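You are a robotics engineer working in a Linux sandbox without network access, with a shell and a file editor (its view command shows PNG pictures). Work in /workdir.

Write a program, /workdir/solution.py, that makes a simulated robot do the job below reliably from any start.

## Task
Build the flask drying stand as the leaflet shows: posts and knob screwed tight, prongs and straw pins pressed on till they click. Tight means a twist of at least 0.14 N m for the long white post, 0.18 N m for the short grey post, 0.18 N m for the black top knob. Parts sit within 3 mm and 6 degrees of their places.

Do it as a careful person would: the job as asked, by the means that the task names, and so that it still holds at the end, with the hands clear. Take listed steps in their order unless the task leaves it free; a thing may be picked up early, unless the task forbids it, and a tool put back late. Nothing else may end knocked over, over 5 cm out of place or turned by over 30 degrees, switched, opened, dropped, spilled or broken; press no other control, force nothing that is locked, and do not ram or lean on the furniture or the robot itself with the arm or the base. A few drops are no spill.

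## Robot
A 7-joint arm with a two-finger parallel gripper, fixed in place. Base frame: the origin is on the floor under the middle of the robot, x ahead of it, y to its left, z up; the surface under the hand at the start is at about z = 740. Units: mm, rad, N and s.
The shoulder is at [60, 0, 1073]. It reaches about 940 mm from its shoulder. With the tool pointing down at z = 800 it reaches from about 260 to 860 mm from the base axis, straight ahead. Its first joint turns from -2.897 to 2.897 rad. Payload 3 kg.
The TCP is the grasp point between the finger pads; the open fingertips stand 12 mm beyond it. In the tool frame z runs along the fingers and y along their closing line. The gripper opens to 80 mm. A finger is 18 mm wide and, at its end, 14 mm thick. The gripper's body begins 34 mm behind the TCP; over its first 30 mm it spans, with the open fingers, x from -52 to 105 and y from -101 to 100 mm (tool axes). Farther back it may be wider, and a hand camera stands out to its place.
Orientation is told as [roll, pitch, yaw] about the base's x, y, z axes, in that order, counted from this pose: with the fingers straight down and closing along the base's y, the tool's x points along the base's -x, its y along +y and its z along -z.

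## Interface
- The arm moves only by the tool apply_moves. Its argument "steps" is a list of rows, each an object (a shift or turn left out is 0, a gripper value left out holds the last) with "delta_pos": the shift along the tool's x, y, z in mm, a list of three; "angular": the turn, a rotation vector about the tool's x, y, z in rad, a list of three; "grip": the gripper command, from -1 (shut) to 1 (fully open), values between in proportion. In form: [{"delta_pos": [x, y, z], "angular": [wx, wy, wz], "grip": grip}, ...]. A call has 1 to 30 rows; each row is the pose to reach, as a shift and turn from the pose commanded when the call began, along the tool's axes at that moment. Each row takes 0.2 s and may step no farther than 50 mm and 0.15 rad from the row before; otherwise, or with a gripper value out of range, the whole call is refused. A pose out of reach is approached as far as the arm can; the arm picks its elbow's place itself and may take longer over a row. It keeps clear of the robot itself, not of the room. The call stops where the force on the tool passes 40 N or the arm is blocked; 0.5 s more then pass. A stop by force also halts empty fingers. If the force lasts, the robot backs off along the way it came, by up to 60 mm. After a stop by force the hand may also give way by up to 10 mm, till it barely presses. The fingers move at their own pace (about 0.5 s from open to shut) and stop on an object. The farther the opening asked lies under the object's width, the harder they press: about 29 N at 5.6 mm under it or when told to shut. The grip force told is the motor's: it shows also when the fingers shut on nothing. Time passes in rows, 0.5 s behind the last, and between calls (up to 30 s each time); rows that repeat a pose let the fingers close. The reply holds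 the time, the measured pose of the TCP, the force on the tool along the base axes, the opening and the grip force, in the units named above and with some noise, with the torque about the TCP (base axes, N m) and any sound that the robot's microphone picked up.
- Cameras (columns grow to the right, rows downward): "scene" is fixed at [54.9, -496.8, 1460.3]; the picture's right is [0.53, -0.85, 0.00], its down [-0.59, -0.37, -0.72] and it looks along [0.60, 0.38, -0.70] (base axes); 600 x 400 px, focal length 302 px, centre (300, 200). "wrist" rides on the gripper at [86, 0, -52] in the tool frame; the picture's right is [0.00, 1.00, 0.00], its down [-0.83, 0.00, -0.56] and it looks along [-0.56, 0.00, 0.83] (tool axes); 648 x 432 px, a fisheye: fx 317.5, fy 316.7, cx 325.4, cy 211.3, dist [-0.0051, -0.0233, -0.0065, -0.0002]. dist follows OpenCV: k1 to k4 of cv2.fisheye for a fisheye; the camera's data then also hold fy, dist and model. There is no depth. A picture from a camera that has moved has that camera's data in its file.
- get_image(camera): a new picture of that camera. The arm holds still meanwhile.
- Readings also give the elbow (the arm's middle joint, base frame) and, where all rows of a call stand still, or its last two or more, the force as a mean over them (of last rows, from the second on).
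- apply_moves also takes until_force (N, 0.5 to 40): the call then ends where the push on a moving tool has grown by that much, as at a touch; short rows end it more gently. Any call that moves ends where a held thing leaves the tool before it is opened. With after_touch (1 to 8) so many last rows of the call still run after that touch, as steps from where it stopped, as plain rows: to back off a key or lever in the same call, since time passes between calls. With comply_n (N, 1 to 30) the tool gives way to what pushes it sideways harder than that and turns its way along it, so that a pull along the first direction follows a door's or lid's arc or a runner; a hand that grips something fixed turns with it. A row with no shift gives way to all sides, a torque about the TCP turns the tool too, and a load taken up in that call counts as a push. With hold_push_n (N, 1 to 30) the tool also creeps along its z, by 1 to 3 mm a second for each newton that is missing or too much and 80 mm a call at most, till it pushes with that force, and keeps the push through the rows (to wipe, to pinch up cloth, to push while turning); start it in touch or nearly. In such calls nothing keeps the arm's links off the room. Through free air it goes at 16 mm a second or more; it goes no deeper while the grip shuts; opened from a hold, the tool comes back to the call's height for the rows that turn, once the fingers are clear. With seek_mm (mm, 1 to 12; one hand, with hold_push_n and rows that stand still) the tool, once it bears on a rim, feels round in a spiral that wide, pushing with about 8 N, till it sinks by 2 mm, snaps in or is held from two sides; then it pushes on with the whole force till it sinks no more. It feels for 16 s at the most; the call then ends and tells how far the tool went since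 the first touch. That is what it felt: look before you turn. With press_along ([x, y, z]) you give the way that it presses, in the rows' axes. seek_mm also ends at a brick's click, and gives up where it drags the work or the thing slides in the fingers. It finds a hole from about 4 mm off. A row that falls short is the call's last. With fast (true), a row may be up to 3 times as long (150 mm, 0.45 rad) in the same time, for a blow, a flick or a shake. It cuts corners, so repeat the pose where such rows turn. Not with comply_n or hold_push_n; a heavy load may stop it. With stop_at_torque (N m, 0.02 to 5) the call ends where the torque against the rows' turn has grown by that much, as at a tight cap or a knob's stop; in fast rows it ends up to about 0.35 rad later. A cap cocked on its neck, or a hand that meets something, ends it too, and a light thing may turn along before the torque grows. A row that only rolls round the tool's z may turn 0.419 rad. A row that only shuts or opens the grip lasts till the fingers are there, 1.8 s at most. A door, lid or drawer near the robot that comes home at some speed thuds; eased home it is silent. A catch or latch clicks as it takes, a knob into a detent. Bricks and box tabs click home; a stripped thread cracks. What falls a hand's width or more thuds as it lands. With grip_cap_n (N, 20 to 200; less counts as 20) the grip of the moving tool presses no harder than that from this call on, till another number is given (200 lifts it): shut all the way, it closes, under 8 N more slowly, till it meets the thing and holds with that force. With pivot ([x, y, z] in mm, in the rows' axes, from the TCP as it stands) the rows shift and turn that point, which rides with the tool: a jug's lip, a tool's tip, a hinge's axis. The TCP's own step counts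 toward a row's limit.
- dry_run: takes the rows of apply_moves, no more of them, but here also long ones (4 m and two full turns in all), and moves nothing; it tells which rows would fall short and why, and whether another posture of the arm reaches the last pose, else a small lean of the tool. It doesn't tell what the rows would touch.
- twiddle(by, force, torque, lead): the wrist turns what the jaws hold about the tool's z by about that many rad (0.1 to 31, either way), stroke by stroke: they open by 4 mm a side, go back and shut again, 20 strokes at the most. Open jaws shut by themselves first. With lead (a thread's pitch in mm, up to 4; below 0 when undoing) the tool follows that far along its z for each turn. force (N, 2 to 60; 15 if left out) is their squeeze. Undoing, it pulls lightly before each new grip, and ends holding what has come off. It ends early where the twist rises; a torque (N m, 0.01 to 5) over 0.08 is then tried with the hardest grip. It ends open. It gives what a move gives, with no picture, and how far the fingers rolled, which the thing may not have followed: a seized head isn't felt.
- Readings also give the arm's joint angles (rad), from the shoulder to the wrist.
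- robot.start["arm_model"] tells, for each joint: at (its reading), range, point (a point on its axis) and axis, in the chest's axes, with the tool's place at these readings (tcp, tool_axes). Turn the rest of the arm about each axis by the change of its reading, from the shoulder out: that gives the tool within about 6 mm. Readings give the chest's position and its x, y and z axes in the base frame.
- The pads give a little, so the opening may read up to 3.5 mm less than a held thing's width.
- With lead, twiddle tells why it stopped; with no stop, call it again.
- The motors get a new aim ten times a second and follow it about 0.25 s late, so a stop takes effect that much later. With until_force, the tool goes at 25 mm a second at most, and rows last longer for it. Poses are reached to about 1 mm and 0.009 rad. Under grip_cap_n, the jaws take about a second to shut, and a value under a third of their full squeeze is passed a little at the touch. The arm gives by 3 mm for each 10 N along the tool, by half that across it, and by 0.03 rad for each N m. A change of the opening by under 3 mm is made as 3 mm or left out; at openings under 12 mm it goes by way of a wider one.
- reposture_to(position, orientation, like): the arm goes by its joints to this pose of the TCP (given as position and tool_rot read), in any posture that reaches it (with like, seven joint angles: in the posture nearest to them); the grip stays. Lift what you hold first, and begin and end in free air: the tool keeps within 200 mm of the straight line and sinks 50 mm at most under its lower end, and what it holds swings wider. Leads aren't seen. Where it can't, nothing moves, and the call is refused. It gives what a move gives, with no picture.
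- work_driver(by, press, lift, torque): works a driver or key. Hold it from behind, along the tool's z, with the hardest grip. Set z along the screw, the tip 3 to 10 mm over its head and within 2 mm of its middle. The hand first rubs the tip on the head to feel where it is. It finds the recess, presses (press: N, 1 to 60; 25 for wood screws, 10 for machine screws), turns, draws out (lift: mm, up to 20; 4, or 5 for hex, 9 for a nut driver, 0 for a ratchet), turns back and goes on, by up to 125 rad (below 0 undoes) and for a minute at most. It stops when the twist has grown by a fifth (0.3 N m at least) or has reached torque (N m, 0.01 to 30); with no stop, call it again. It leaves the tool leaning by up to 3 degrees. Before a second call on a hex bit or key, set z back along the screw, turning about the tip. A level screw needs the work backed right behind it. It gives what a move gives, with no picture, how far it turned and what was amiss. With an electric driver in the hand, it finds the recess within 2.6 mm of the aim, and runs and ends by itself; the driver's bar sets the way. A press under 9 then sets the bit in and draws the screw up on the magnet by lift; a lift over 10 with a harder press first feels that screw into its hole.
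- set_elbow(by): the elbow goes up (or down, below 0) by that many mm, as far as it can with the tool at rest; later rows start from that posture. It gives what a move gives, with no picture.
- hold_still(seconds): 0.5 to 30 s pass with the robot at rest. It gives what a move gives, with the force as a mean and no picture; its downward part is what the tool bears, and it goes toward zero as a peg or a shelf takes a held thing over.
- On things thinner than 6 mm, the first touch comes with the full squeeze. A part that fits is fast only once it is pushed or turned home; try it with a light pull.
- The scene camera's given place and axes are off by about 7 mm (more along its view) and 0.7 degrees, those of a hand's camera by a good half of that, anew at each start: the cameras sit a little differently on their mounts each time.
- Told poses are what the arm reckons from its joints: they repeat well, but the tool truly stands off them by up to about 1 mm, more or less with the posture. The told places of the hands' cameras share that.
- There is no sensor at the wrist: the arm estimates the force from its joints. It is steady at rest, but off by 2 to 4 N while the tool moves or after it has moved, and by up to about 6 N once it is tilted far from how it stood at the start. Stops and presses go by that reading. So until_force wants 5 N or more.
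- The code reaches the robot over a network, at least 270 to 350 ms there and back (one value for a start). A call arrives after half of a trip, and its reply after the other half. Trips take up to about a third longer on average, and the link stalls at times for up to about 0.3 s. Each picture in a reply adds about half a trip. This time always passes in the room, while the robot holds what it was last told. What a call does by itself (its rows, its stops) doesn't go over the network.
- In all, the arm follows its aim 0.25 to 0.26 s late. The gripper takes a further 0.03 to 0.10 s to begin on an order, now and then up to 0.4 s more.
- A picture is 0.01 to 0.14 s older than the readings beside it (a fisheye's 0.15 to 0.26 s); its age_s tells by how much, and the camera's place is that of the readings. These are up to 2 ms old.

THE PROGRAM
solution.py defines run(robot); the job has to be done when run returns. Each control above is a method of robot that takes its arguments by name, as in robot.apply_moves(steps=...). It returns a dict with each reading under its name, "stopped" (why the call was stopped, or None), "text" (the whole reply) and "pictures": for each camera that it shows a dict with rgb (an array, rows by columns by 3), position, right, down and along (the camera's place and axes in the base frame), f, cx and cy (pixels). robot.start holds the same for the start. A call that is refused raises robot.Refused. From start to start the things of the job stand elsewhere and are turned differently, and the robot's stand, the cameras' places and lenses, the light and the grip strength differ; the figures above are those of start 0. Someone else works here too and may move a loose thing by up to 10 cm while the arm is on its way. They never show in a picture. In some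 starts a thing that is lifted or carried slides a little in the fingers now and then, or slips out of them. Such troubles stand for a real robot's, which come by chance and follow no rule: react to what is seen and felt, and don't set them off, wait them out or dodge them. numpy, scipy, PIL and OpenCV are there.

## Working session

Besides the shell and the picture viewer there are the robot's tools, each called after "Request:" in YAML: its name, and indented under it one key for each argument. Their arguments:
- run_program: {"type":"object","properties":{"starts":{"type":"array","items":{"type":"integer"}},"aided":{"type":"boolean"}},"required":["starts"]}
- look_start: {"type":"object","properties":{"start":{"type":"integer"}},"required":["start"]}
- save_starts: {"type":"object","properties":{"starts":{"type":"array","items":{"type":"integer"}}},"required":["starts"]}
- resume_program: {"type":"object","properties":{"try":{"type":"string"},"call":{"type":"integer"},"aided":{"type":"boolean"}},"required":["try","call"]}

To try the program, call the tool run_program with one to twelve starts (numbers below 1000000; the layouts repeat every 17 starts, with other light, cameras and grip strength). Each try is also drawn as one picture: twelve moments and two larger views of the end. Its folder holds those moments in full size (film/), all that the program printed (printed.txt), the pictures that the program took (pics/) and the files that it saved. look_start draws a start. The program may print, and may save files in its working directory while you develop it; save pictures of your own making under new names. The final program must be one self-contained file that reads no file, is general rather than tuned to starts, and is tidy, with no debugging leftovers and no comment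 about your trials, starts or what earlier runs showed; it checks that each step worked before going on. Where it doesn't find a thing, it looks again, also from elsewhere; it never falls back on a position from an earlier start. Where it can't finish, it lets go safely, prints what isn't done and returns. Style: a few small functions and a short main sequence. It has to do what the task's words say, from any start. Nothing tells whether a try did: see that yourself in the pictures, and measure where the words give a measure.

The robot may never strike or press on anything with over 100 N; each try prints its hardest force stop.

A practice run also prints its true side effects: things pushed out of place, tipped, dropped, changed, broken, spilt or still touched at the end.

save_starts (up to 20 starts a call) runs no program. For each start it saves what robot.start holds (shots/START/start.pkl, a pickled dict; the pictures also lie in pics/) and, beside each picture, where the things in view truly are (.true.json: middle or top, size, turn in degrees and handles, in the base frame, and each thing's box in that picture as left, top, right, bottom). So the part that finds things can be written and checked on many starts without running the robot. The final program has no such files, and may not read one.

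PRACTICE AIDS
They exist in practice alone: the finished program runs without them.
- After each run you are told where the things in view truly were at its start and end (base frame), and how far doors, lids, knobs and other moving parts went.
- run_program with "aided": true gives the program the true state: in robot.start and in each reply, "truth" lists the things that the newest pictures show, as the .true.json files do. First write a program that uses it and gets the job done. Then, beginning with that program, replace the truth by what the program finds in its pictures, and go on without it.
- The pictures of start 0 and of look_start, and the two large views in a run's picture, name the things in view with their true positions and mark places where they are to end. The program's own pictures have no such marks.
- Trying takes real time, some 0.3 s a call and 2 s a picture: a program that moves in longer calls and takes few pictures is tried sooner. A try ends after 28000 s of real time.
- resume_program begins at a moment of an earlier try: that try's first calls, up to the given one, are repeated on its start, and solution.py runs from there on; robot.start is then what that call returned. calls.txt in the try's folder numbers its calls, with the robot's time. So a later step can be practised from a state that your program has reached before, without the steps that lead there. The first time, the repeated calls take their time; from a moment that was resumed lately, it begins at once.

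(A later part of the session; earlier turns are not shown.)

Request:
run_program:
  starts: [1,2,3,4,5,6,7,8,9,10,11,12]
  aided: true

```text
start 1: the program ran to its end; ended at 35 s after 21 calls; force stops 0; side effects: none; picture: runs/011_start1/film.png
truly, at the start (base frame, mm): white drip tray middle [453.0, 302.0, 750.0], turned 62.0 degrees; green prong tip middle [585.0, 50.0, 752.0], turned -109.0 degrees; green prong tip middle [615.0, 481.0, 752.0], turned -41.0 degrees; green prong tip middle [706.0, -247.0, 752.0], turned -160.0 degrees; green prong tip middle [806.0, -247.0, 752.0], turned -13.0 degrees; brush cup middle [607.0, 541.0, 776.0], turned 95.0 degrees; green lid dish middle [556.0, -157.0, 750.0], turned 163.0 degrees; seal hanger middle [739.0, -351.0, 750.0], turned 68.0 degrees; flask prong middle [894.0, 384.0, 809.0], turned 13.0 degrees; flask prong middle [481.0, 501.0, 809.0], turned -121.0 degrees; flask prong middle [586.0, -286.0, 809.0], turned -57.0 degrees; flask prong middle [710.0, -116.0, 809.0], turned 102.0 degrees; straw pin middle [801.0, 307.0, 790.0], turned -115.0 degrees; straw pin middle [676.0, 319.0, 790.0], turned -78.0 degrees; long white post middle [828.0, -354.0, 795.0], turned 80.0 degrees; short grey post middle [597.0, -15.0, 782.0], turned -132.0 degrees
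truly, at the end (base frame, mm): white drip tray middle [453.0, 302.0, 750.0], turned 62.0 degrees; green prong tip middle [585.0, 50.0, 752.0], turned -109.0 degrees; green prong tip middle [615.0, 481.0, 752.0], turned -41.0 degrees; green prong tip middle [706.0, -247.0, 752.0], turned -160.0 degrees; green prong tip middle [806.0, -247.0, 752.0], turned -13.0 degrees; brush cup middle [607.0, 541.0, 776.0], turned 95.0 degrees; green lid dish middle [556.0, -157.0, 750.0], turned 163.0 degrees; seal hanger middle [739.0, -351.0, 750.0], turned 68.0 degrees; flask prong middle [894.0, 384.0, 809.0], turned 13.0 degrees; flask prong middle [481.0, 501.0, 809.0], turned -121.0 degrees; flask prong middle [586.0, -286.0, 809.0], turned -57.0 degrees; flask prong middle [710.0, -116.0, 809.0], turned 102.0 degrees; straw pin middle [801.0, 307.0, 790.0], turned -115.0 degrees; straw pin middle [676.0, 319.0, 790.0], turned -78.0 degrees; long white post middle [828.0, -354.0, 795.0], turned 80.0 degrees; short grey post middle [597.0, -15.0, 782.0], turned -132.0 degrees
1.9 [499.8, 329.8, 1079.4] [0.485, 0.152, 0.108, 1.82, 0.152, 1.424, 0.555]
5.0 [520.8, -0.1, 1080.2] [0.173, -0.084, -0.169, 2.1, -0.009, 1.426, 0.002]
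8.0 [499.2, -330.1, 1081.6] [-0.154, 0.162, -0.461, 1.822, -0.105, 1.419, -0.588]
10.5 [660.9, -330.1, 1079.3] [-0.169, 0.464, -0.426, 1.445, 0.197, 1.276, -0.613]
13.5 [680.6, -0.1, 1079.4] [0.223, 0.218, -0.244, 1.772, 0.056, 1.155, -0.037]
16.6 [660.3, 330.1, 1079.1] [0.529, 0.431, -0.033, 1.452, 0.016, 1.264, 0.497]
19.8 [652.5, -20.8, 968.2] [0.168, 0.182, -0.204, 2.187, 0.079, 0.574, -0.096]
23.7 [724.9, -20.5, 970.7] [0.094, 0.469, -0.105, 1.679, -0.122, 1.028, -1.333]
30.4 [724.7, -18.9, 971.4] [0.312, 0.511, -0.447, 1.66, 0.41, 1.089, 1.107]
34.2 [759.5, -20.2, 920.6] [0.108, 0.862, -0.216, 1.122, 0.141, 1.477, -0.093]

start 2: the program ran to its end; ended at 35 s after 21 calls; force stops 0; side effects: none; picture: runs/011_start2/film.png
truly, at the start (base frame, mm): white drip tray middle [512.0, 319.0, 750.0], turned -81.0 degrees; green prong tip middle [499.0, 217.0, 752.0], turned -31.0 degrees; green prong tip middle [476.0, 514.0, 752.0], turned -85.0 degrees; green prong tip middle [738.0, -110.0, 752.0], turned 140.0 degrees; green prong tip middle [851.0, -205.0, 752.0], turned 14.0 degrees; brush cup middle [686.0, 497.0, 776.0], turned -89.0 degrees; green lid dish middle [510.0, -225.0, 750.0], turned -92.0 degrees; seal hanger middle [634.0, -302.0, 750.0], turned 114.0 degrees; flask prong middle [860.0, -26.0, 809.0], turned -15.0 degrees; flask prong middle [804.0, 308.0, 809.0], turned 61.0 degrees; flask prong middle [528.0, 147.0, 809.0], turned -61.0 degrees; flask prong middle [897.0, -277.0, 809.0], turned 29.0 degrees; straw pin middle [658.0, 273.0, 790.0], turned -103.0 degrees; straw pin middle [713.0, 308.0, 790.0], turned -63.0 degrees; long white post middle [600.0, -150.0, 795.0], turned 146.0 degrees; short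 grey post middle [829.0, -391.0, 782.0], turned -36.0 degrees
truly, at the end (base frame, mm): white drip tray middle [512.0, 319.0, 750.0], turned -81.0 degrees; green prong tip middle [499.0, 217.0, 752.0], turned -31.0 degrees; green prong tip middle [476.0, 514.0, 752.0], turned -85.0 degrees; green prong tip middle [738.0, -110.0, 752.0], turned 140.0 degrees; green prong tip middle [851.0, -205.0, 752.0], turned 14.0 degrees; brush cup middle [686.0, 497.0, 776.0], turned -89.0 degrees; green lid dish middle [510.0, -225.0, 750.0], turned -92.0 degrees; seal hanger middle [634.0, -302.0, 750.0], turned 114.0 degrees; flask prong middle [860.0, -26.0, 809.0], turned -15.0 degrees; flask prong middle [804.0, 308.0, 809.0], turned 61.0 degrees; flask prong middle [528.0, 147.0, 809.0], turned -61.0 degrees; flask prong middle [897.0, -277.0, 809.0], turned 29.0 degrees; straw pin middle [658.0, 273.0, 790.0], turned -103.0 degrees; straw pin middle [713.0, 308.0, 790.0], turned -63.0 degrees; long white post middle [600.0, -150.0, 795.0], turned 146.0 degrees; short grey post middle [829.0, -391.0, 782.0], turned -36.0 degrees
1.9 [500.3, -330.0, 1079.5] [-0.393, 0.154, -0.204, 1.822, -0.14, 1.419, -0.564]
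5.0 [521.1, -0.4, 1080.7] [-0.087, -0.082, 0.082, 2.096, 0.009, 1.431, -0.007]
8.1 [500.7, 330.6, 1079.9] [0.23, 0.162, 0.38, 1.82, 0.11, 1.415, 0.585]
10.6 [660.7, 329.0, 1079.0] [0.262, 0.445, 0.302, 1.454, -0.136, 1.265, 0.581]
13.8 [680.4, 0.6, 1080.3] [-0.11, 0.213, 0.12, 1.768, -0.028, 1.161, 0.019]
16.9 [661.3, -330.4, 1080.2] [-0.487, 0.433, -0.021, 1.445, 0.01, 1.264, -0.513]
20.0 [651.4, -20.0, 966.2] [-0.166, 0.182, 0.133, 2.187, -0.037, 0.581, -0.012]
23.9 [724.9, -21.0, 971.1] [-0.211, 0.475, 0.25, 1.679, -0.3, 1.044, -1.23]
30.6 [724.4, -18.7, 971.7] [0.019, 0.469, -0.096, 1.67, 0.223, 1.052, 1.211]
34.5 [760.5, -19.9, 919.3] [-0.07, 0.859, 0.07, 1.115, -0.059, 1.473, 0.005]

start 3: the program ran to its end; ended at 37 s after 21 calls; force stops 0; side effects: none; picture: runs/011_start3/film.png
truly, at the start (base frame, mm): white drip tray middle [405.0, 295.0, 750.0], turned -160.0 degrees; green prong tip middle [675.0, 394.0, 752.0], turned -154.0 degrees; green prong tip middle [851.0, 114.0, 752.0], turned -88.0 degrees; green prong tip middle [671.0, -416.0, 752.0], turned -147.0 degrees; green prong tip middle [536.0, -224.0, 752.0], turned 88.0 degrees; brush cup middle [823.0, 305.0, 776.0], turned -51.0 degrees; green lid dish middle [499.0, -88.0, 750.0], turned 103.0 degrees; seal hanger middle [754.0, -335.0, 750.0], turned -108.0 degrees; flask prong middle [656.0, 259.0, 809.0], turned 161.0 degrees; flask prong middle [634.0, 468.0, 809.0], turned -152.0 degrees; flask prong middle [732.0, -223.0, 809.0], turned 166.0 degrees; flask prong middle [616.0, -360.0, 809.0], turned 94.0 degrees; straw pin middle [856.0, 59.0, 790.0], turned -89.0 degrees; straw pin middle [762.0, 257.0, 790.0], turned -87.0 degrees; long white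 post middle [884.0, -311.0, 795.0], turned 157.0 degrees; short grey post middle [591.0, -174.0, 782.0], turned -67.0 degrees
truly, at the end (base frame, mm): white drip tray middle [405.0, 295.0, 750.0], turned -160.0 degrees; green prong tip middle [675.0, 394.0, 752.0], turned -154.0 degrees; green prong tip middle [851.0, 114.0, 752.0], turned -88.0 degrees; green prong tip middle [671.0, -416.0, 752.0], turned -147.0 degrees; green prong tip middle [536.0, -224.0, 752.0], turned 88.0 degrees; brush cup middle [823.0, 305.0, 776.0], turned -51.0 degrees; green lid dish middle [499.0, -88.0, 750.0], turned 103.0 degrees; seal hanger middle [754.0, -335.0, 750.0], turned -108.0 degrees; flask prong middle [656.0, 259.0, 809.0], turned 161.0 degrees; flask prong middle [634.0, 468.0, 809.0], turned -152.0 degrees; flask prong middle [732.0, -223.0, 809.0], turned 166.0 degrees; flask prong middle [616.0, -360.0, 809.0], turned 94.0 degrees; straw pin middle [856.0, 59.0, 790.0], turned -89.0 degrees; straw pin middle [762.0, 257.0, 790.0], turned -87.0 degrees; long white post middle [884.0, -311.0, 795.0], turned 157.0 degrees; short grey post middle [591.0, -174.0, 782.0], turned -67.0 degrees
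1.7 [499.4, 330.1, 1079.8] [0.663, 0.147, -0.08, 1.824, 0.178, 1.422, 0.527]
5.0 [519.5, -0.7, 1081.4] [0.346, -0.094, -0.333, 2.101, -0.031, 1.429, 0.028]
8.2 [499.1, -329.9, 1080.1] [0.054, 0.192, -0.689, 1.82, -0.056, 1.421, -0.625]
10.9 [660.3, -329.1, 1080.4] [-0.058, 0.485, -0.569, 1.449, 0.262, 1.283, -0.648]
14.2 [678.4, 0.1, 1079.5] [0.428, 0.227, -0.466, 1.782, 0.112, 1.154, -0.077]
17.4 [660.6, 330.0, 1079.6] [0.688, 0.44, -0.232, 1.452, 0.101, 1.264, 0.447]
20.9 [651.8, -20.2, 967.4] [0.401, 0.199, -0.44, 2.182, 0.166, 0.588, -0.152]
25.0 [724.8, -21.6, 970.9] [0.215, 0.476, -0.248, 1.682, -0.044, 1.019, -1.384]
32.1 [724.8, -18.4, 971.8] [0.445, 0.55, -0.611, 1.655, 0.503, 1.115, 1.049]
36.0 [759.9, -20.5, 919.9] [0.202, 0.89, -0.375, 1.11, 0.264, 1.496, -0.145]

start 4: the program ran to its end; ended at 37 s after 21 calls; force stops 0; side effects: none; picture: runs/011_start4/film.png
truly, at the start (base frame, mm): white drip tray middle [512.0, 102.0, 750.0], turned 118.0 degrees; green prong tip middle [718.0, 263.0, 752.0], turned -140.0 degrees; green prong tip middle [652.0, 280.0, 752.0], turned -82.0 degrees; green prong tip middle [762.0, -231.0, 752.0], turned -114.0 degrees; green prong tip middle [506.0, -143.0, 752.0], turned 90.0 degrees; brush cup middle [703.0, 373.0, 776.0], turned 17.0 degrees; green lid dish middle [359.0, -363.0, 750.0], turned 134.0 degrees; seal hanger middle [580.0, -377.0, 750.0], turned 30.0 degrees; flask prong middle [564.0, -39.0, 809.0], turned -3.0 degrees; flask prong middle [797.0, 275.0, 809.0], turned -78.0 degrees; flask prong middle [643.0, -233.0, 809.0], turned 159.0 degrees; flask prong middle [599.0, -147.0, 809.0], turned 89.0 degrees; straw pin middle [667.0, 232.0, 790.0], turned -85.0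 degrees; straw pin middle [727.0, 208.0, 790.0], turned -101.0 degrees; long white post middle [561.0, -284.0, 795.0], turned -126.0 degrees; short grey post middle [356.0, -164.0, 782.0], turned -34.0 degrees
truly, at the end (base frame, mm): white drip tray middle [512.0, 102.0, 750.0], turned 118.0 degrees; green prong tip middle [718.0, 263.0, 752.0], turned -140.0 degrees; green prong tip middle [652.0, 280.0, 752.0], turned -82.0 degrees; green prong tip middle [762.0, -231.0, 752.0], turned -114.0 degrees; green prong tip middle [506.0, -143.0, 752.0], turned 90.0 degrees; brush cup middle [703.0, 373.0, 776.0], turned 17.0 degrees; green lid dish middle [359.0, -363.0, 750.0], turned 134.0 degrees; seal hanger middle [580.0, -377.0, 750.0], turned 30.0 degrees; flask prong middle [564.0, -39.0, 809.0], turned -3.0 degrees; flask prong middle [797.0, 275.0, 809.0], turned -78.0 degrees; flask prong middle [643.0, -233.0, 809.0], turned 159.0 degrees; flask prong middle [599.0, -147.0, 809.0], turned 89.0 degrees; straw pin middle [667.0, 232.0, 790.0], turned -85.0 degrees; straw pin middle [727.0, 208.0, 790.0], turned -101.0 degrees; long white post middle [561.0, -284.0, 795.0], turned -126.0 degrees; short grey post middle [356.0, -164.0, 782.0], turned -34.0 degrees
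2.2 [500.0, 329.8, 1079.7] [0.569, 0.152, 0.017, 1.819, 0.164, 1.426, 0.541]
5.5 [520.0, 0.2, 1080.6] [0.255, -0.089, -0.248, 2.101, -0.017, 1.428, 0.016]
8.8 [499.0, -330.9, 1080.6] [-0.087, 0.173, -0.536, 1.82, -0.087, 1.421, -0.604]
11.5 [660.6, -330.1, 1080.6] [-0.11, 0.471, -0.501, 1.452, 0.229, 1.274, -0.627]
14.8 [678.5, 0.8, 1079.7] [0.293, 0.215, -0.319, 1.78, 0.075, 1.155, -0.051]
18.0 [659.6, 330.1, 1079.8] [0.632, 0.435, -0.162, 1.45, 0.072, 1.269, 0.461]
21.5 [651.4, -20.3, 966.8] [0.283, 0.187, -0.319, 2.19, 0.113, 0.574, -0.119]
25.5 [725.4, -21.2, 971.7] [0.162, 0.471, -0.188, 1.682, -0.07, 1.019, -1.365]
32.4 [724.5, -19.0, 971.3] [0.375, 0.529, -0.525, 1.656, 0.452, 1.105, 1.08]
36.5 [760.4, -20.1, 920.0] [0.162, 0.871, -0.307, 1.129, 0.216, 1.471, -0.129]

start 5: the program ran to its end; ended at 36 s after 21 calls; force stops 0; side effects: none; picture: runs/011_start5/film.png
truly, at the start (base frame, mm): white drip tray middle [432.0, 73.0, 750.0], turned 102.0 degrees; green prong tip middle [660.0, 100.0, 752.0], turned 4.0 degrees; green prong tip middle [578.0, -39.0, 752.0], turned -6.0 degrees; green prong tip middle [623.0, -614.0, 752.0], turned 10.0 degrees; green prong tip middle [419.0, -359.0, 752.0], turned 168.0 degrees; brush cup middle [520.0, 272.0, 776.0], turned 27.0 degrees; green lid dish middle [524.0, -283.0, 750.0], turned -83.0 degrees; seal hanger middle [836.0, -423.0, 750.0], turned 95.0 degrees; flask prong middle [563.0, 24.0, 809.0], turned 164.0 degrees; flask prong middle [581.0, 93.0, 809.0], turned 97.0 degrees; flask prong middle [847.0, -178.0, 809.0], turned 57.0 degrees; flask prong middle [599.0, -451.0, 809.0], turned -45.0 degrees; straw pin middle [779.0, 71.0, 790.0], turned -56.0 degrees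; straw pin middle [686.0, 202.0, 790.0], turned -58.0 degrees; long white post middle [764.0, -520.0, 795.0], turned -114.0 degrees; short grey post middle [592.0, -147.0, 782.0], turned 164.0 degrees
truly, at the end (base frame, mm): white drip tray middle [432.0, 73.0, 750.0], turned 102.0 degrees; green prong tip middle [660.0, 100.0, 752.0], turned 4.0 degrees; green prong tip middle [578.0, -39.0, 752.0], turned -6.0 degrees; green prong tip middle [419.0, -359.0, 752.0], turned 168.0 degrees; brush cup middle [520.0, 272.0, 776.0], turned 27.0 degrees; green lid dish middle [524.0, -283.0, 750.0], turned -83.0 degrees; seal hanger middle [836.0, -423.0, 750.0], turned 95.0 degrees; flask prong middle [563.0, 24.0, 809.0], turned 164.0 degrees; flask prong middle [581.0, 93.0, 809.0], turned 97.0 degrees; flask prong middle [847.0, -178.0, 809.0], turned 57.0 degrees; flask prong middle [599.0, -451.0, 809.0], turned -45.0 degrees; straw pin middle [779.0, 71.0, 790.0], turned -56.0 degrees; straw pin middle [686.0, 202.0, 790.0], turned -58.0 degrees; long white post middle [764.0, -520.0, 795.0], turned -114.0 degrees; short grey post middle [592.0, -147.0, 782.0], turned 164.0 degrees; black top knob middle [502.0, -38.0, 751.0], turned 15.0 degrees
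2.1 [500.1, 330.3, 1079.7] [0.417, 0.152, 0.18, 1.82, 0.14, 1.419, 0.565]
5.3 [520.8, -0.9, 1079.8] [0.106, -0.082, -0.106, 2.098, -0.003, 1.429, 0.003]
8.5 [501.2, -329.4, 1080.8] [-0.209, 0.164, -0.4, 1.815, -0.11, 1.422, -0.585]
11.1 [660.4, -329.9, 1079.9] [-0.248, 0.443, -0.321, 1.456, 0.141, 1.262, -0.585]
14.3 [680.0, 0.6, 1080.2] [0.127, 0.213, -0.136, 1.77, 0.028, 1.159, -0.019]
17.6 [660.5, 329.7, 1080.5] [0.494, 0.428, 0.009, 1.454, 0.0, 1.258, 0.504]
21.0 [651.5, -20.5, 967.6] [0.133, 0.18, -0.168, 2.189, 0.065, 0.578, -0.084]
24.9 [725.0, -21.2, 971.2] [0.019, 0.464, -0.019, 1.681, -0.166, 1.028, -1.306]
31.6 [724.4, -18.2, 971.3] [0.255, 0.494, -0.374, 1.669, 0.365, 1.07, 1.129]
35.7 [760.5, -20.6, 919.7] [0.066, 0.864, -0.154, 1.11, 0.105, 1.48, -0.072]

start 6: the program ran to its end; ended at 36 s after 21 calls; force stops 0; side effects: none; picture: runs/011_start6/film.png
truly, at the start (base frame, mm): white drip tray middle [557.0, 87.0, 750.0], turned 35.0 degrees; green prong tip middle [534.0, 332.0, 752.0], turned -91.0 degrees; green prong tip middle [550.0, 271.0, 752.0], turned 81.0 degrees; green prong tip middle [640.0, -69.0, 752.0], turned -140.0 degrees; green prong tip middle [533.0, -37.0, 752.0], turned 135.0 degrees; brush cup middle [654.0, 229.0, 776.0], turned -137.0 degrees; green lid dish middle [619.0, -240.0, 750.0], turned -93.0 degrees; seal hanger middle [468.0, -155.0, 750.0], turned 84.0 degrees; flask prong middle [635.0, 405.0, 809.0], turned 126.0 degrees; flask prong middle [916.0, 269.0, 809.0], turned 95.0 degrees; flask prong middle [608.0, -139.0, 809.0], turned 13.0 degrees; flask prong middle [835.0, -373.0, 809.0], turned -4.0 degrees; straw pin middle [846.0, 150.0, 790.0], turned -72.0 degrees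; straw pin middle [851.0, 237.0, 790.0], turned -93.0 degrees; long white post middle [615.0, -420.0, 795.0], turned -40.0 degrees; short grey post middle [510.0, -372.0, 782.0], turned -150.0 degrees
truly, at the end (base frame, mm): white drip tray middle [557.0, 87.0, 750.0], turned 35.0 degrees; green prong tip middle [534.0, 332.0, 752.0], turned -91.0 degrees; green prong tip middle [550.0, 271.0, 752.0], turned 81.0 degrees; green prong tip middle [640.0, -69.0, 752.0], turned -140.0 degrees; green prong tip middle [533.0, -37.0, 752.0], turned 135.0 degrees; brush cup middle [654.0, 229.0, 776.0], turned -137.0 degrees; green lid dish middle [619.0, -240.0, 750.0], turned -93.0 degrees; seal hanger middle [468.0, -155.0, 750.0], turned 84.0 degrees; flask prong middle [635.0, 405.0, 809.0], turned 126.0 degrees; flask prong middle [916.0, 269.0, 809.0], turned 95.0 degrees; flask prong middle [608.0, -139.0, 809.0], turned 13.0 degrees; flask prong middle [835.0, -373.0, 809.0], turned -4.0 degrees; straw pin middle [846.0, 150.0, 790.0], turned -72.0 degrees; straw pin middle [851.0, 237.0, 790.0], turned -93.0 degrees; long white post middle [615.0, -420.0, 795.0], turned -40.0 degrees; short grey post middle [510.0, -372.0, 782.0], turned -150.0 degrees
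2.5 [499.7, -330.5, 1079.4] [-0.295, 0.161, -0.312, 1.819, -0.122, 1.422, -0.576]
5.7 [520.2, 0.9, 1080.3] [0.012, -0.086, -0.01, 2.101, 0.002, 1.426, 0.0]
8.8 [500.3, 329.5, 1079.0] [0.312, 0.159, 0.291, 1.819, 0.122, 1.422, 0.578]
11.5 [660.5, 330.3, 1079.9] [0.326, 0.436, 0.223, 1.454, -0.101, 1.26, 0.562]
14.6 [680.9, 0.2, 1079.2] [-0.04, 0.213, 0.044, 1.772, -0.007, 1.154, 0.002]
17.8 [659.9, -330.4, 1079.5] [-0.387, 0.436, -0.145, 1.447, 0.059, 1.269, -0.541]
21.0 [653.6, -19.5, 967.3] [-0.054, 0.182, 0.021, 2.189, 0.007, 0.564, -0.035]
25.0 [725.2, -21.4, 971.2] [-0.122, 0.473, 0.147, 1.669, -0.251, 1.052, -1.264]
31.8 [724.4, -18.1, 971.2] [0.099, 0.473, -0.187, 1.674, 0.265, 1.051, 1.192]
35.7 [760.1, -20.4, 920.0] [-0.026, 0.853, -0.002, 1.119, -0.005, 1.47, -0.026]

start 7: the program ran to its end; ended at 37 s after 21 calls; force stops 0; side effects: none; picture: runs/011_start7/film.png
truly, at the start (base frame, mm): white drip tray middle [409.0, 186.0, 750.0], turned -19.0 degrees; green prong tip middle [626.0, 291.0, 752.0], turned -43.0 degrees; green prong tip middle [799.0, 182.0, 752.0], turned 20.0 degrees; green prong tip middle [480.0, -223.0, 752.0], turned -38.0 degrees; green prong tip middle [538.0, -144.0, 752.0], turned 36.0 degrees; brush cup middle [814.0, 271.0, 776.0], turned 39.0 degrees; green lid dish middle [538.0, -25.0, 750.0], turned -66.0 degrees; seal hanger middle [564.0, -376.0, 750.0], turned 162.0 degrees; flask prong middle [700.0, 241.0, 809.0], turned 111.0 degrees; flask prong middle [941.0, 190.0, 809.0], turned 103.0 degrees; flask prong middle [808.0, -438.0, 809.0], turned 22.0 degrees; flask prong middle [613.0, -511.0, 809.0], turned -173.0 degrees; straw pin middle [666.0, 125.0, 790.0], turned -111.0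 degrees; straw pin middle [589.0, 94.0, 790.0], turned -97.0 degrees; long white post middle [413.0, -432.0, 795.0], turned -101.0 degrees; short grey post middle [747.0, -314.0, 782.0], turned 53.0 degrees
truly, at the end (base frame, mm): white drip tray middle [409.0, 186.0, 750.0], turned -19.0 degrees; green prong tip middle [626.0, 291.0, 752.0], turned -43.0 degrees; green prong tip middle [799.0, 182.0, 752.0], turned 20.0 degrees; green prong tip middle [480.0, -223.0, 752.0], turned -38.0 degrees; green prong tip middle [538.0, -144.0, 752.0], turned 36.0 degrees; brush cup middle [814.0, 271.0, 776.0], turned 39.0 degrees; green lid dish middle [538.0, -25.0, 750.0], turned -66.0 degrees; seal hanger middle [564.0, -376.0, 750.0], turned 162.0 degrees; flask prong middle [700.0, 241.0, 809.0], turned 111.0 degrees; flask prong middle [941.0, 190.0, 809.0], turned 103.0 degrees; flask prong middle [808.0, -438.0, 809.0], turned 22.0 degrees; flask prong middle [613.0, -511.0, 809.0], turned -173.0 degrees; straw pin middle [666.0, 125.0, 790.0], turned -111.0 degrees; straw pin middle [589.0, 94.0, 790.0], turned -97.0 degrees; long white post middle [413.0, -432.0, 795.0], turned -101.0 degrees; short grey post middle [747.0, -314.0, 782.0], turned 53.0 degrees
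2.6 [500.0, -329.9, 1079.7] [-0.12, 0.168, -0.497, 1.824, -0.094, 1.412, -0.597]
5.8 [520.9, 0.1, 1080.7] [0.18, -0.084, -0.175, 2.098, -0.012, 1.428, 0.009]
9.0 [501.3, 329.7, 1080.1] [0.456, 0.155, 0.138, 1.815, 0.147, 1.426, 0.553]
11.6 [660.0, 329.0, 1080.3] [0.482, 0.426, 0.024, 1.456, -0.009, 1.26, 0.51]
14.9 [678.4, -0.8, 1080.2] [0.134, 0.208, -0.147, 1.778, 0.03, 1.157, -0.019]
18.1 [660.1, -329.4, 1080.0] [-0.258, 0.442, -0.307, 1.457, 0.136, 1.262, -0.576]
21.2 [651.0, -19.6, 968.1] [0.093, 0.176, -0.129, 2.189, 0.065, 0.581, -0.08]
25.3 [724.6, -21.4, 971.3] [-0.009, 0.461, 0.012, 1.686, -0.182, 1.023, -1.3]
32.3 [724.5, -19.1, 971.7] [0.229, 0.494, -0.344, 1.663, 0.349, 1.075, 1.141]
36.3 [760.3, -19.5, 919.2] [0.054, 0.855, -0.129, 1.126, 0.087, 1.464, -0.066]

start 8: the program ran to its end; ended at 35 s after 21 calls; force stops 0; side effects: none; picture: runs/011_start8/film.png
truly, at the start (base frame, mm): white drip tray middle [432.0, 141.0, 750.0], turned 68.0 degrees; green prong tip middle [693.0, 272.0, 752.0], turned 66.0 degrees; green prong tip middle [593.0, 458.0, 752.0], turned -8.0 degrees; green prong tip middle [554.0, -6.0, 752.0], turned -79.0 degrees; green prong tip middle [442.0, -45.0, 752.0], turned -87.0 degrees; brush cup middle [594.0, 363.0, 776.0], turned -86.0 degrees; green lid dish middle [555.0, -145.0, 750.0], turned -90.0 degrees; seal hanger middle [812.0, -328.0, 750.0], turned 69.0 degrees; flask prong middle [915.0, 308.0, 809.0], turned 107.0 degrees; flask prong middle [843.0, 336.0, 809.0], turned 1.0 degrees; flask prong middle [748.0, -202.0, 809.0], turned -92.0 degrees; flask prong middle [467.0, -183.0, 809.0], turned -64.0 degrees; straw pin middle [591.0, 254.0, 790.0], turned -97.0 degrees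; straw pin middle [622.0, 301.0, 790.0], turned -95.0 degrees; long white post middle [524.0, -320.0, 795.0], turned -111.0 degrees; short grey post middle [716.0, -409.0, 782.0], turned -30.0 degrees
truly, at the end (base frame, mm): white drip tray middle [432.0, 141.0, 750.0], turned 68.0 degrees; green prong tip middle [693.0, 272.0, 752.0], turned 66.0 degrees; green prong tip middle [593.0, 458.0, 752.0], turned -8.0 degrees; green prong tip middle [554.0, -6.0, 752.0], turned -79.0 degrees; green prong tip middle [442.0, -45.0, 752.0], turned -87.0 degrees; brush cup middle [594.0, 363.0, 776.0], turned -86.0 degrees; green lid dish middle [555.0, -145.0, 750.0], turned -90.0 degrees; seal hanger middle [812.0, -328.0, 750.0], turned 69.0 degrees; flask prong middle [915.0, 308.0, 809.0], turned 107.0 degrees; flask prong middle [843.0, 336.0, 809.0], turned 1.0 degrees; flask prong middle [748.0, -202.0, 809.0], turned -92.0 degrees; flask prong middle [467.0, -183.0, 809.0], turned -64.0 degrees; straw pin middle [591.0, 254.0, 790.0], turned -97.0 degrees; straw pin middle [622.0, 301.0, 790.0], turned -95.0 degrees; long white post middle [524.0, -320.0, 795.0], turned -111.0 degrees; short grey post middle [716.0, -409.0, 782.0], turned -30.0 degrees
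2.5 [499.8, -329.7, 1079.6] [-0.318, 0.157, -0.286, 1.82, -0.126, 1.422, -0.574]
5.5 [521.1, 0.2, 1079.2] [-0.012, -0.084, 0.012, 2.101, 0.0, 1.422, 0.0]
8.6 [501.1, 329.9, 1079.5] [0.291, 0.161, 0.312, 1.817, 0.12, 1.421, 0.574]
11.1 [660.2, 328.3, 1079.2] [0.307, 0.44, 0.243, 1.452, -0.105, 1.267, 0.56]
14.2 [679.2, -0.0, 1080.0] [-0.056, 0.211, 0.061, 1.77, -0.014, 1.166, 0.01]
17.3 [659.2, -330.0, 1080.5] [-0.4, 0.422, -0.129, 1.468, 0.059, 1.25, -0.538]
20.3 [652.7, -19.3, 966.6] [-0.07, 0.182, 0.037, 2.187, 0.005, 0.571, -0.037]
24.2 [724.8, -21.8, 971.1] [-0.136, 0.471, 0.161, 1.677, -0.257, 1.042, -1.257]
30.7 [725.1, -18.5, 971.5] [0.089, 0.476, -0.176, 1.665, 0.258, 1.058, 1.197]
34.6 [760.0, -20.1, 919.9] [-0.033, 0.848, 0.009, 1.129, -0.014, 1.463, -0.028]

start 9: the program ran to its end; ended at 37 s after 21 calls; force stops 0; side effects: none; picture: runs/011_start9/film.png
truly, at the start (base frame, mm): white drip tray middle [503.0, -12.0, 750.0], turned -76.0 degrees; green prong tip middle [715.0, 208.0, 752.0], turned -42.0 degrees; green prong tip middle [863.0, 26.0, 752.0], turned 60.0 degrees; green prong tip middle [790.0, -401.0, 752.0], turned 168.0 degrees; green prong tip middle [643.0, -421.0, 752.0], turned 92.0 degrees; brush cup middle [699.0, 311.0, 776.0], turned -162.0 degrees; green lid dish middle [722.0, -564.0, 750.0], turned 37.0 degrees; seal hanger middle [462.0, -549.0, 750.0], turned 10.0 degrees; flask prong middle [431.0, 154.0, 809.0], turned -15.0 degrees; flask prong middle [841.0, 129.0, 809.0], turned -30.0 degrees; flask prong middle [711.0, -431.0, 809.0], turned 17.0 degrees; flask prong middle [475.0, -335.0, 809.0], turned 16.0 degrees; straw pin middle [761.0, 107.0, 790.0], turned -96.0 degrees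; straw pin middle [714.0, 149.0, 790.0], turned -121.0 degrees; long white post middle [644.0, -305.0, 795.0], turned 5.0 degrees; short grey post middle [551.0, -240.0, 782.0], turned -133.0 degrees
truly, at the end (base frame, mm): white drip tray middle [503.0, -12.0, 750.0], turned -76.0 degrees; green prong tip middle [715.0, 208.0, 752.0], turned -42.0 degrees; green prong tip middle [863.0, 26.0, 752.0], turned 60.0 degrees; green prong tip middle [790.0, -401.0, 752.0], turned 168.0 degrees; green prong tip middle [643.0, -421.0, 752.0], turned 92.0 degrees; brush cup middle [699.0, 311.0, 776.0], turned -162.0 degrees; green lid dish middle [722.0, -564.0, 750.0], turned 37.0 degrees; seal hanger middle [462.0, -549.0, 750.0], turned 10.0 degrees; flask prong middle [431.0, 154.0, 809.0], turned -15.0 degrees; flask prong middle [841.0, 129.0, 809.0], turned -30.0 degrees; flask prong middle [711.0, -431.0, 809.0], turned 17.0 degrees; flask prong middle [475.0, -335.0, 809.0], turned 16.0 degrees; straw pin middle [761.0, 107.0, 790.0], turned -96.0 degrees; straw pin middle [714.0, 149.0, 790.0], turned -121.0 degrees; long white post middle [644.0, -305.0, 795.0], turned 5.0 degrees; short grey post middle [551.0, -240.0, 782.0], turned -133.0 degrees
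2.3 [500.0, 330.3, 1079.5] [0.405, 0.155, 0.192, 1.817, 0.141, 1.426, 0.562]
5.5 [520.7, -0.3, 1080.4] [0.098, -0.087, -0.094, 2.103, -0.009, 1.421, 0.007]
8.7 [500.9, -330.3, 1079.6] [-0.22, 0.166, -0.391, 1.817, -0.11, 1.421, -0.586]
11.4 [659.8, -329.8, 1079.5] [-0.257, 0.443, -0.312, 1.456, 0.141, 1.264, -0.586]
14.7 [680.6, 0.2, 1079.3] [0.12, 0.216, -0.131, 1.766, 0.026, 1.164, -0.014]
18.1 [659.7, 329.9, 1079.7] [0.492, 0.424, 0.014, 1.461, -0.007, 1.253, 0.504]
21.4 [650.6, -20.1, 967.1] [0.127, 0.178, -0.162, 2.19, 0.065, 0.579, -0.082]
25.4 [724.5, -21.6, 971.7] [0.016, 0.464, -0.016, 1.679, -0.166, 1.033, -1.307]
32.2 [724.5, -18.5, 971.1] [0.248, 0.496, -0.367, 1.665, 0.365, 1.075, 1.131]
36.1 [760.7, -20.7, 919.6] [0.065, 0.86, -0.148, 1.115, 0.098, 1.473, -0.077]

start 10: the program ran to its end; ended at 37 s after 21 calls; force stops 0; side effects: none; picture: runs/011_start10/film.png
truly, at the start (base frame, mm): white drip tray middle [466.0, 69.0, 750.0], turned -171.0 degrees; green prong tip middle [798.0, 91.0, 752.0], turned 66.0 degrees; green prong tip middle [594.0, -208.0, 752.0], turned -169.0 degrees; green prong tip middle [562.0, -288.0, 752.0], turned -11.0 degrees; green prong tip middle [787.0, -504.0, 752.0], turned -13.0 degrees; brush cup middle [856.0, -24.0, 776.0], turned -107.0 degrees; green lid dish middle [486.0, -421.0, 750.0], turned -44.0 degrees; seal hanger middle [656.0, -520.0, 750.0], turned -6.0 degrees; flask prong middle [668.0, 123.0, 809.0], turned -156.0 degrees; flask prong middle [800.0, 217.0, 809.0], turned 147.0 degrees; flask prong middle [906.0, -275.0, 809.0], turned 65.0 degrees; flask prong middle [640.0, -618.0, 809.0], turned 114.0 degrees; straw pin middle [763.0, -1.0, 790.0], turned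 -73.0 degrees; straw pin middle [803.0, 46.0, 790.0], turned -92.0 degrees; long white post middle [817.0, -427.0, 795.0], turned -83.0 degrees; short grey post middle [609.0, -117.0, 782.0], turned 23.0 degrees
truly, at the end (base frame, mm): white drip tray middle [466.0, 69.0, 750.0], turned -171.0 degrees; green prong tip middle [798.0, 91.0, 752.0], turned 66.0 degrees; green prong tip middle [594.0, -208.0, 752.0], turned -169.0 degrees; green prong tip middle [562.0, -288.0, 752.0], turned -11.0 degrees; green prong tip middle [787.0, -504.0, 752.0], turned -13.0 degrees; brush cup middle [856.0, -24.0, 776.0], turned -107.0 degrees; green lid dish middle [486.0, -421.0, 750.0], turned -44.0 degrees; seal hanger middle [656.0, -520.0, 750.0], turned -6.0 degrees; flask prong middle [668.0, 123.0, 809.0], turned -156.0 degrees; flask prong middle [800.0, 217.0, 809.0], turned 147.0 degrees; flask prong middle [906.0, -275.0, 809.0], turned 65.0 degrees; flask prong middle [640.0, -618.0, 809.0], turned 114.0 degrees; straw pin middle [763.0, -1.0, 790.0], turned -73.0 degrees; straw pin middle [803.0, 46.0, 790.0], turned -92.0 degrees; long white post middle [817.0, -427.0, 795.0], turned -83.0 degrees; short grey post middle [609.0, -117.0, 782.0], turned 23.0 degrees
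2.0 [499.4, 329.7, 1080.2] [0.52, 0.15, 0.07, 1.82, 0.155, 1.426, 0.552]
5.3 [521.7, -0.1, 1079.6] [0.208, -0.082, -0.202, 2.098, -0.01, 1.424, 0.01]
8.6 [500.8, -329.6, 1079.5] [-0.126, 0.171, -0.49, 1.819, -0.093, 1.417, -0.599]
11.2 [660.2, -330.3, 1079.9] [-0.147, 0.466, -0.454, 1.447, 0.206, 1.278, -0.62]
14.5 [680.8, 0.2, 1079.5] [0.253, 0.222, -0.274, 1.768, 0.058, 1.159, -0.038]
17.8 [661.0, 330.4, 1081.0] [0.588, 0.431, -0.108, 1.45, 0.051, 1.26, 0.48]
21.2 [652.4, -21.1, 967.4] [0.234, 0.187, -0.272, 2.183, 0.098, 0.583, -0.106]
25.2 [724.5, -21.2, 971.1] [0.131, 0.466, -0.15, 1.686, -0.091, 1.019, -1.356]
32.1 [724.9, -18.5, 971.6] [0.349, 0.522, -0.49, 1.656, 0.433, 1.098, 1.089]
36.2 [759.6, -20.6, 920.1] [0.127, 0.862, -0.25, 1.131, 0.175, 1.468, -0.108]

start 11: the program ran to its end; ended at 38 s after 21 calls; force stops 0; side effects: none; picture: runs/011_start11/film.png
truly, at the start (base frame, mm): white drip tray middle [479.0, 337.0, 750.0], turned 104.0 degrees; green prong tip middle [586.0, 186.0, 752.0], turned -24.0 degrees; green prong tip middle [781.0, 304.0, 752.0], turned 133.0 degrees; green prong tip middle [731.0, -414.0, 752.0], turned -158.0 degrees; green prong tip middle [846.0, -251.0, 752.0], turned -123.0 degrees; brush cup middle [526.0, 74.0, 776.0], turned -170.0 degrees; green lid dish middle [545.0, -156.0, 750.0], turned 106.0 degrees; seal hanger middle [573.0, -529.0, 750.0], turned -105.0 degrees; flask prong middle [588.0, -50.0, 809.0], turned -99.0 degrees; flask prong middle [850.0, 362.0, 809.0], turned -23.0 degrees; flask prong middle [841.0, -353.0, 809.0], turned 119.0 degrees; flask prong middle [487.0, -305.0, 809.0], turned 1.0 degrees; straw pin middle [853.0, 81.0, 790.0], turned -57.0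 degrees; straw pin middle [634.0, 286.0, 790.0], turned -121.0 degrees; long white post middle [651.0, -340.0, 795.0], turned -72.0 degrees; short grey post middle [859.0, -31.0, 782.0], turned -152.0 degrees
truly, at the end (base frame, mm): white drip tray middle [479.0, 337.0, 750.0], turned 104.0 degrees; green prong tip middle [586.0, 186.0, 752.0], turned -24.0 degrees; green prong tip middle [781.0, 304.0, 752.0], turned 133.0 degrees; green prong tip middle [731.0, -414.0, 752.0], turned -158.0 degrees; green prong tip middle [846.0, -251.0, 752.0], turned -123.0 degrees; brush cup middle [526.0, 74.0, 776.0], turned -170.0 degrees; green lid dish middle [545.0, -156.0, 750.0], turned 106.0 degrees; seal hanger middle [573.0, -529.0, 750.0], turned -105.0 degrees; flask prong middle [588.0, -50.0, 809.0], turned -99.0 degrees; flask prong middle [850.0, 362.0, 809.0], turned -23.0 degrees; flask prong middle [841.0, -353.0, 809.0], turned 119.0 degrees; flask prong middle [487.0, -305.0, 809.0], turned 1.0 degrees; straw pin middle [853.0, 81.0, 790.0], turned -57.0 degrees; straw pin middle [634.0, 286.0, 790.0], turned -121.0 degrees; long white post middle [651.0, -340.0, 795.0], turned -72.0 degrees; short grey post middle [859.0, -31.0, 782.0], turned -152.0 degrees
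2.7 [500.3, -330.3, 1080.2] [-0.278, 0.161, -0.33, 1.817, -0.119, 1.422, -0.578]
6.0 [519.6, 0.2, 1079.5] [0.028, -0.087, -0.026, 2.105, -0.002, 1.422, 0.0]
9.3 [501.2, 330.5, 1078.9] [0.326, 0.161, 0.278, 1.815, 0.126, 1.421, 0.572]
11.9 [660.5, 329.1, 1079.7] [0.335, 0.438, 0.209, 1.45, -0.091, 1.267, 0.555]
15.3 [679.7, -0.3, 1080.1] [-0.028, 0.209, 0.03, 1.775, -0.005, 1.154, 0.002]
18.8 [660.0, -329.5, 1079.6] [-0.379, 0.428, -0.155, 1.463, 0.072, 1.255, -0.545]
22.0 [651.5, -19.9, 967.2] [-0.044, 0.178, 0.01, 2.19, 0.005, 0.574, -0.037]
26.1 [725.7, -21.8, 971.2] [-0.119, 0.475, 0.14, 1.667, -0.241, 1.049, -1.265]
32.9 [724.4, -18.7, 971.4] [0.105, 0.475, -0.194, 1.67, 0.271, 1.056, 1.187]
36.9 [760.3, -19.8, 919.6] [-0.023, 0.853, -0.007, 1.122, -0.002, 1.466, -0.026]

start 12: the program ran to its end; ended at 35 s after 21 calls; force stops 0; side effects: none; picture: runs/011_start12/film.png
truly, at the start (base frame, mm): white drip tray middle [406.0, 0.0, 750.0], turned -9.0 degrees; green prong tip middle [529.0, 244.0, 752.0], turned 124.0 degrees; green prong tip middle [576.0, 262.0, 752.0], turned -164.0 degrees; green prong tip middle [865.0, -248.0, 752.0], turned -109.0 degrees; green prong tip middle [535.0, -277.0, 752.0], turned -104.0 degrees; brush cup middle [438.0, 403.0, 776.0], turned 156.0 degrees; green lid dish middle [563.0, -148.0, 750.0], turned -105.0 degrees; seal hanger middle [380.0, -273.0, 750.0], turned -110.0 degrees; flask prong middle [592.0, 386.0, 809.0], turned -57.0 degrees; flask prong middle [849.0, 272.0, 809.0], turned 43.0 degrees; flask prong middle [785.0, -221.0, 809.0], turned 120.0 degrees; flask prong middle [749.0, -300.0, 809.0], turned -120.0 degrees; straw pin middle [636.0, 273.0, 790.0], turned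 -86.0 degrees; straw pin middle [697.0, 403.0, 790.0], turned -115.0 degrees; long white post middle [735.0, -154.0, 795.0], turned 52.0 degrees; short grey post middle [552.0, 101.0, 782.0], turned 8.0 degrees
truly, at the end (base frame, mm): white drip tray middle [406.0, 0.0, 750.0], turned -9.0 degrees; green prong tip middle [529.0, 244.0, 752.0], turned 124.0 degrees; green prong tip middle [576.0, 262.0, 752.0], turned -164.0 degrees; green prong tip middle [865.0, -248.0, 752.0], turned -109.0 degrees; green prong tip middle [535.0, -277.0, 752.0], turned -104.0 degrees; brush cup middle [438.0, 403.0, 776.0], turned 156.0 degrees; green lid dish middle [563.0, -148.0, 750.0], turned -105.0 degrees; seal hanger middle [380.0, -273.0, 750.0], turned -110.0 degrees; flask prong middle [592.0, 386.0, 809.0], turned -57.0 degrees; flask prong middle [849.0, 272.0, 809.0], turned 43.0 degrees; flask prong middle [785.0, -221.0, 809.0], turned 120.0 degrees; flask prong middle [749.0, -300.0, 809.0], turned -120.0 degrees; straw pin middle [636.0, 273.0, 790.0], turned -86.0 degrees; straw pin middle [697.0, 403.0, 790.0], turned -115.0 degrees; long white post middle [735.0, -154.0, 795.0], turned 52.0 degrees; short grey post middle [552.0, 101.0, 782.0], turned 8.0 degrees
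1.7 [499.8, 329.8, 1079.8] [0.648, 0.152, -0.065, 1.819, 0.176, 1.429, 0.532]
4.8 [519.2, 0.4, 1079.9] [0.33, -0.093, -0.319, 2.105, -0.024, 1.426, 0.021]
8.0 [498.9, -330.9, 1079.5] [0.037, 0.187, -0.672, 1.824, -0.059, 1.414, -0.618]
10.5 [660.0, -329.6, 1080.6] [-0.073, 0.48, -0.552, 1.452, 0.262, 1.279, -0.651]
13.6 [680.2, 0.7, 1078.9] [0.41, 0.234, -0.447, 1.77, 0.105, 1.162, -0.068]
16.7 [660.5, 329.7, 1079.9] [0.675, 0.438, -0.218, 1.452, 0.091, 1.264, 0.452]
20.1 [652.3, -19.4, 965.5] [0.4, 0.202, -0.436, 2.183, 0.169, 0.583, -0.157]
24.0 [724.7, -21.4, 971.2] [0.211, 0.475, -0.246, 1.684, -0.037, 1.018, -1.381]
30.5 [725.3, -18.8, 970.7] [0.445, 0.555, -0.611, 1.649, 0.501, 1.121, 1.052]
34.5 [759.8, -20.1, 920.6] [0.187, 0.873, -0.346, 1.134, 0.243, 1.471, -0.138]
```

```bash
cd /workdir; ls -d runs/*; ls -l --time-style=full-iso runs/*/P.pkl
```

```text
runs/002_start1
runs/003_start0
runs/004_start0
runs/005_start0
runs/006_start0
runs/007_start0
runs/008_start0
runs/009_start0
runs/010_start0
runs/011_start1
runs/011_start10
runs/011_start11
runs/011_start12
runs/011_start2
runs/011_start3
runs/011_start4
runs/011_start5
runs/011_start6
runs/011_start7
runs/011_start8
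runs/011_start9
-rw-r--r-- 1 agent agent 13444468 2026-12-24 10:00:35.820627193 +0000 runs/003_start0/P.pkl
-rw-r--r-- 1 agent agent 32777533 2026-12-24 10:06:50.640610360 +0000 runs/005_start0/P.pkl
-rw-r--r-- 1 agent agent  8404480 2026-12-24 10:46:05.116504623 +0000 runs/011_start1/P.pkl
-rw-r--r-- 1 agent agent  8404480 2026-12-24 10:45:46.920505440 +0000 runs/011_start10/P.pkl
-rw-r--r-- 1 agent agent  8404480 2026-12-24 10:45:44.464505551 +0000 runs/011_start11/P.pkl
-rw-r--r-- 1 agent agent  8404480 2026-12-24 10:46:05.740504595 +0000 runs/011_start12/P.pkl
-rw-r--r-- 1 agent agent  8404480 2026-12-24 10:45:41.148505700 +0000 runs/011_start2/P.pkl
-rw-r--r-- 1 agent agent  8404480 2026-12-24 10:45:12.612506981 +0000 runs/011_start3/P.pkl
-rw-r--r-- 1 agent agent  8404480 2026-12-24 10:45:12.124507003 +0000 runs/011_start4/P.pkl
-rw-r--r-- 1 agent agent  8404480 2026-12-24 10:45:46.952505439 +0000 runs/011_start5/P.pkl
-rw-r--r-- 1 agent agent  8404480 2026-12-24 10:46:06.788504548 +0000 runs/011_start6/P.pkl
-rw-r--r-- 1 agent agent  8404480 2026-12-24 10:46:10.028504403 +0000 runs/011_start7/P.pkl
-rw-r--r-- 1 agent agent  8404480 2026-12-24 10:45:07.860507194 +0000 runs/011_start8/P.pkl
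-rw-r--r-- 1 agent agent  8404480 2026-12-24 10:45:11.592507027 +0000 runs/011_start9/P.pkl
```

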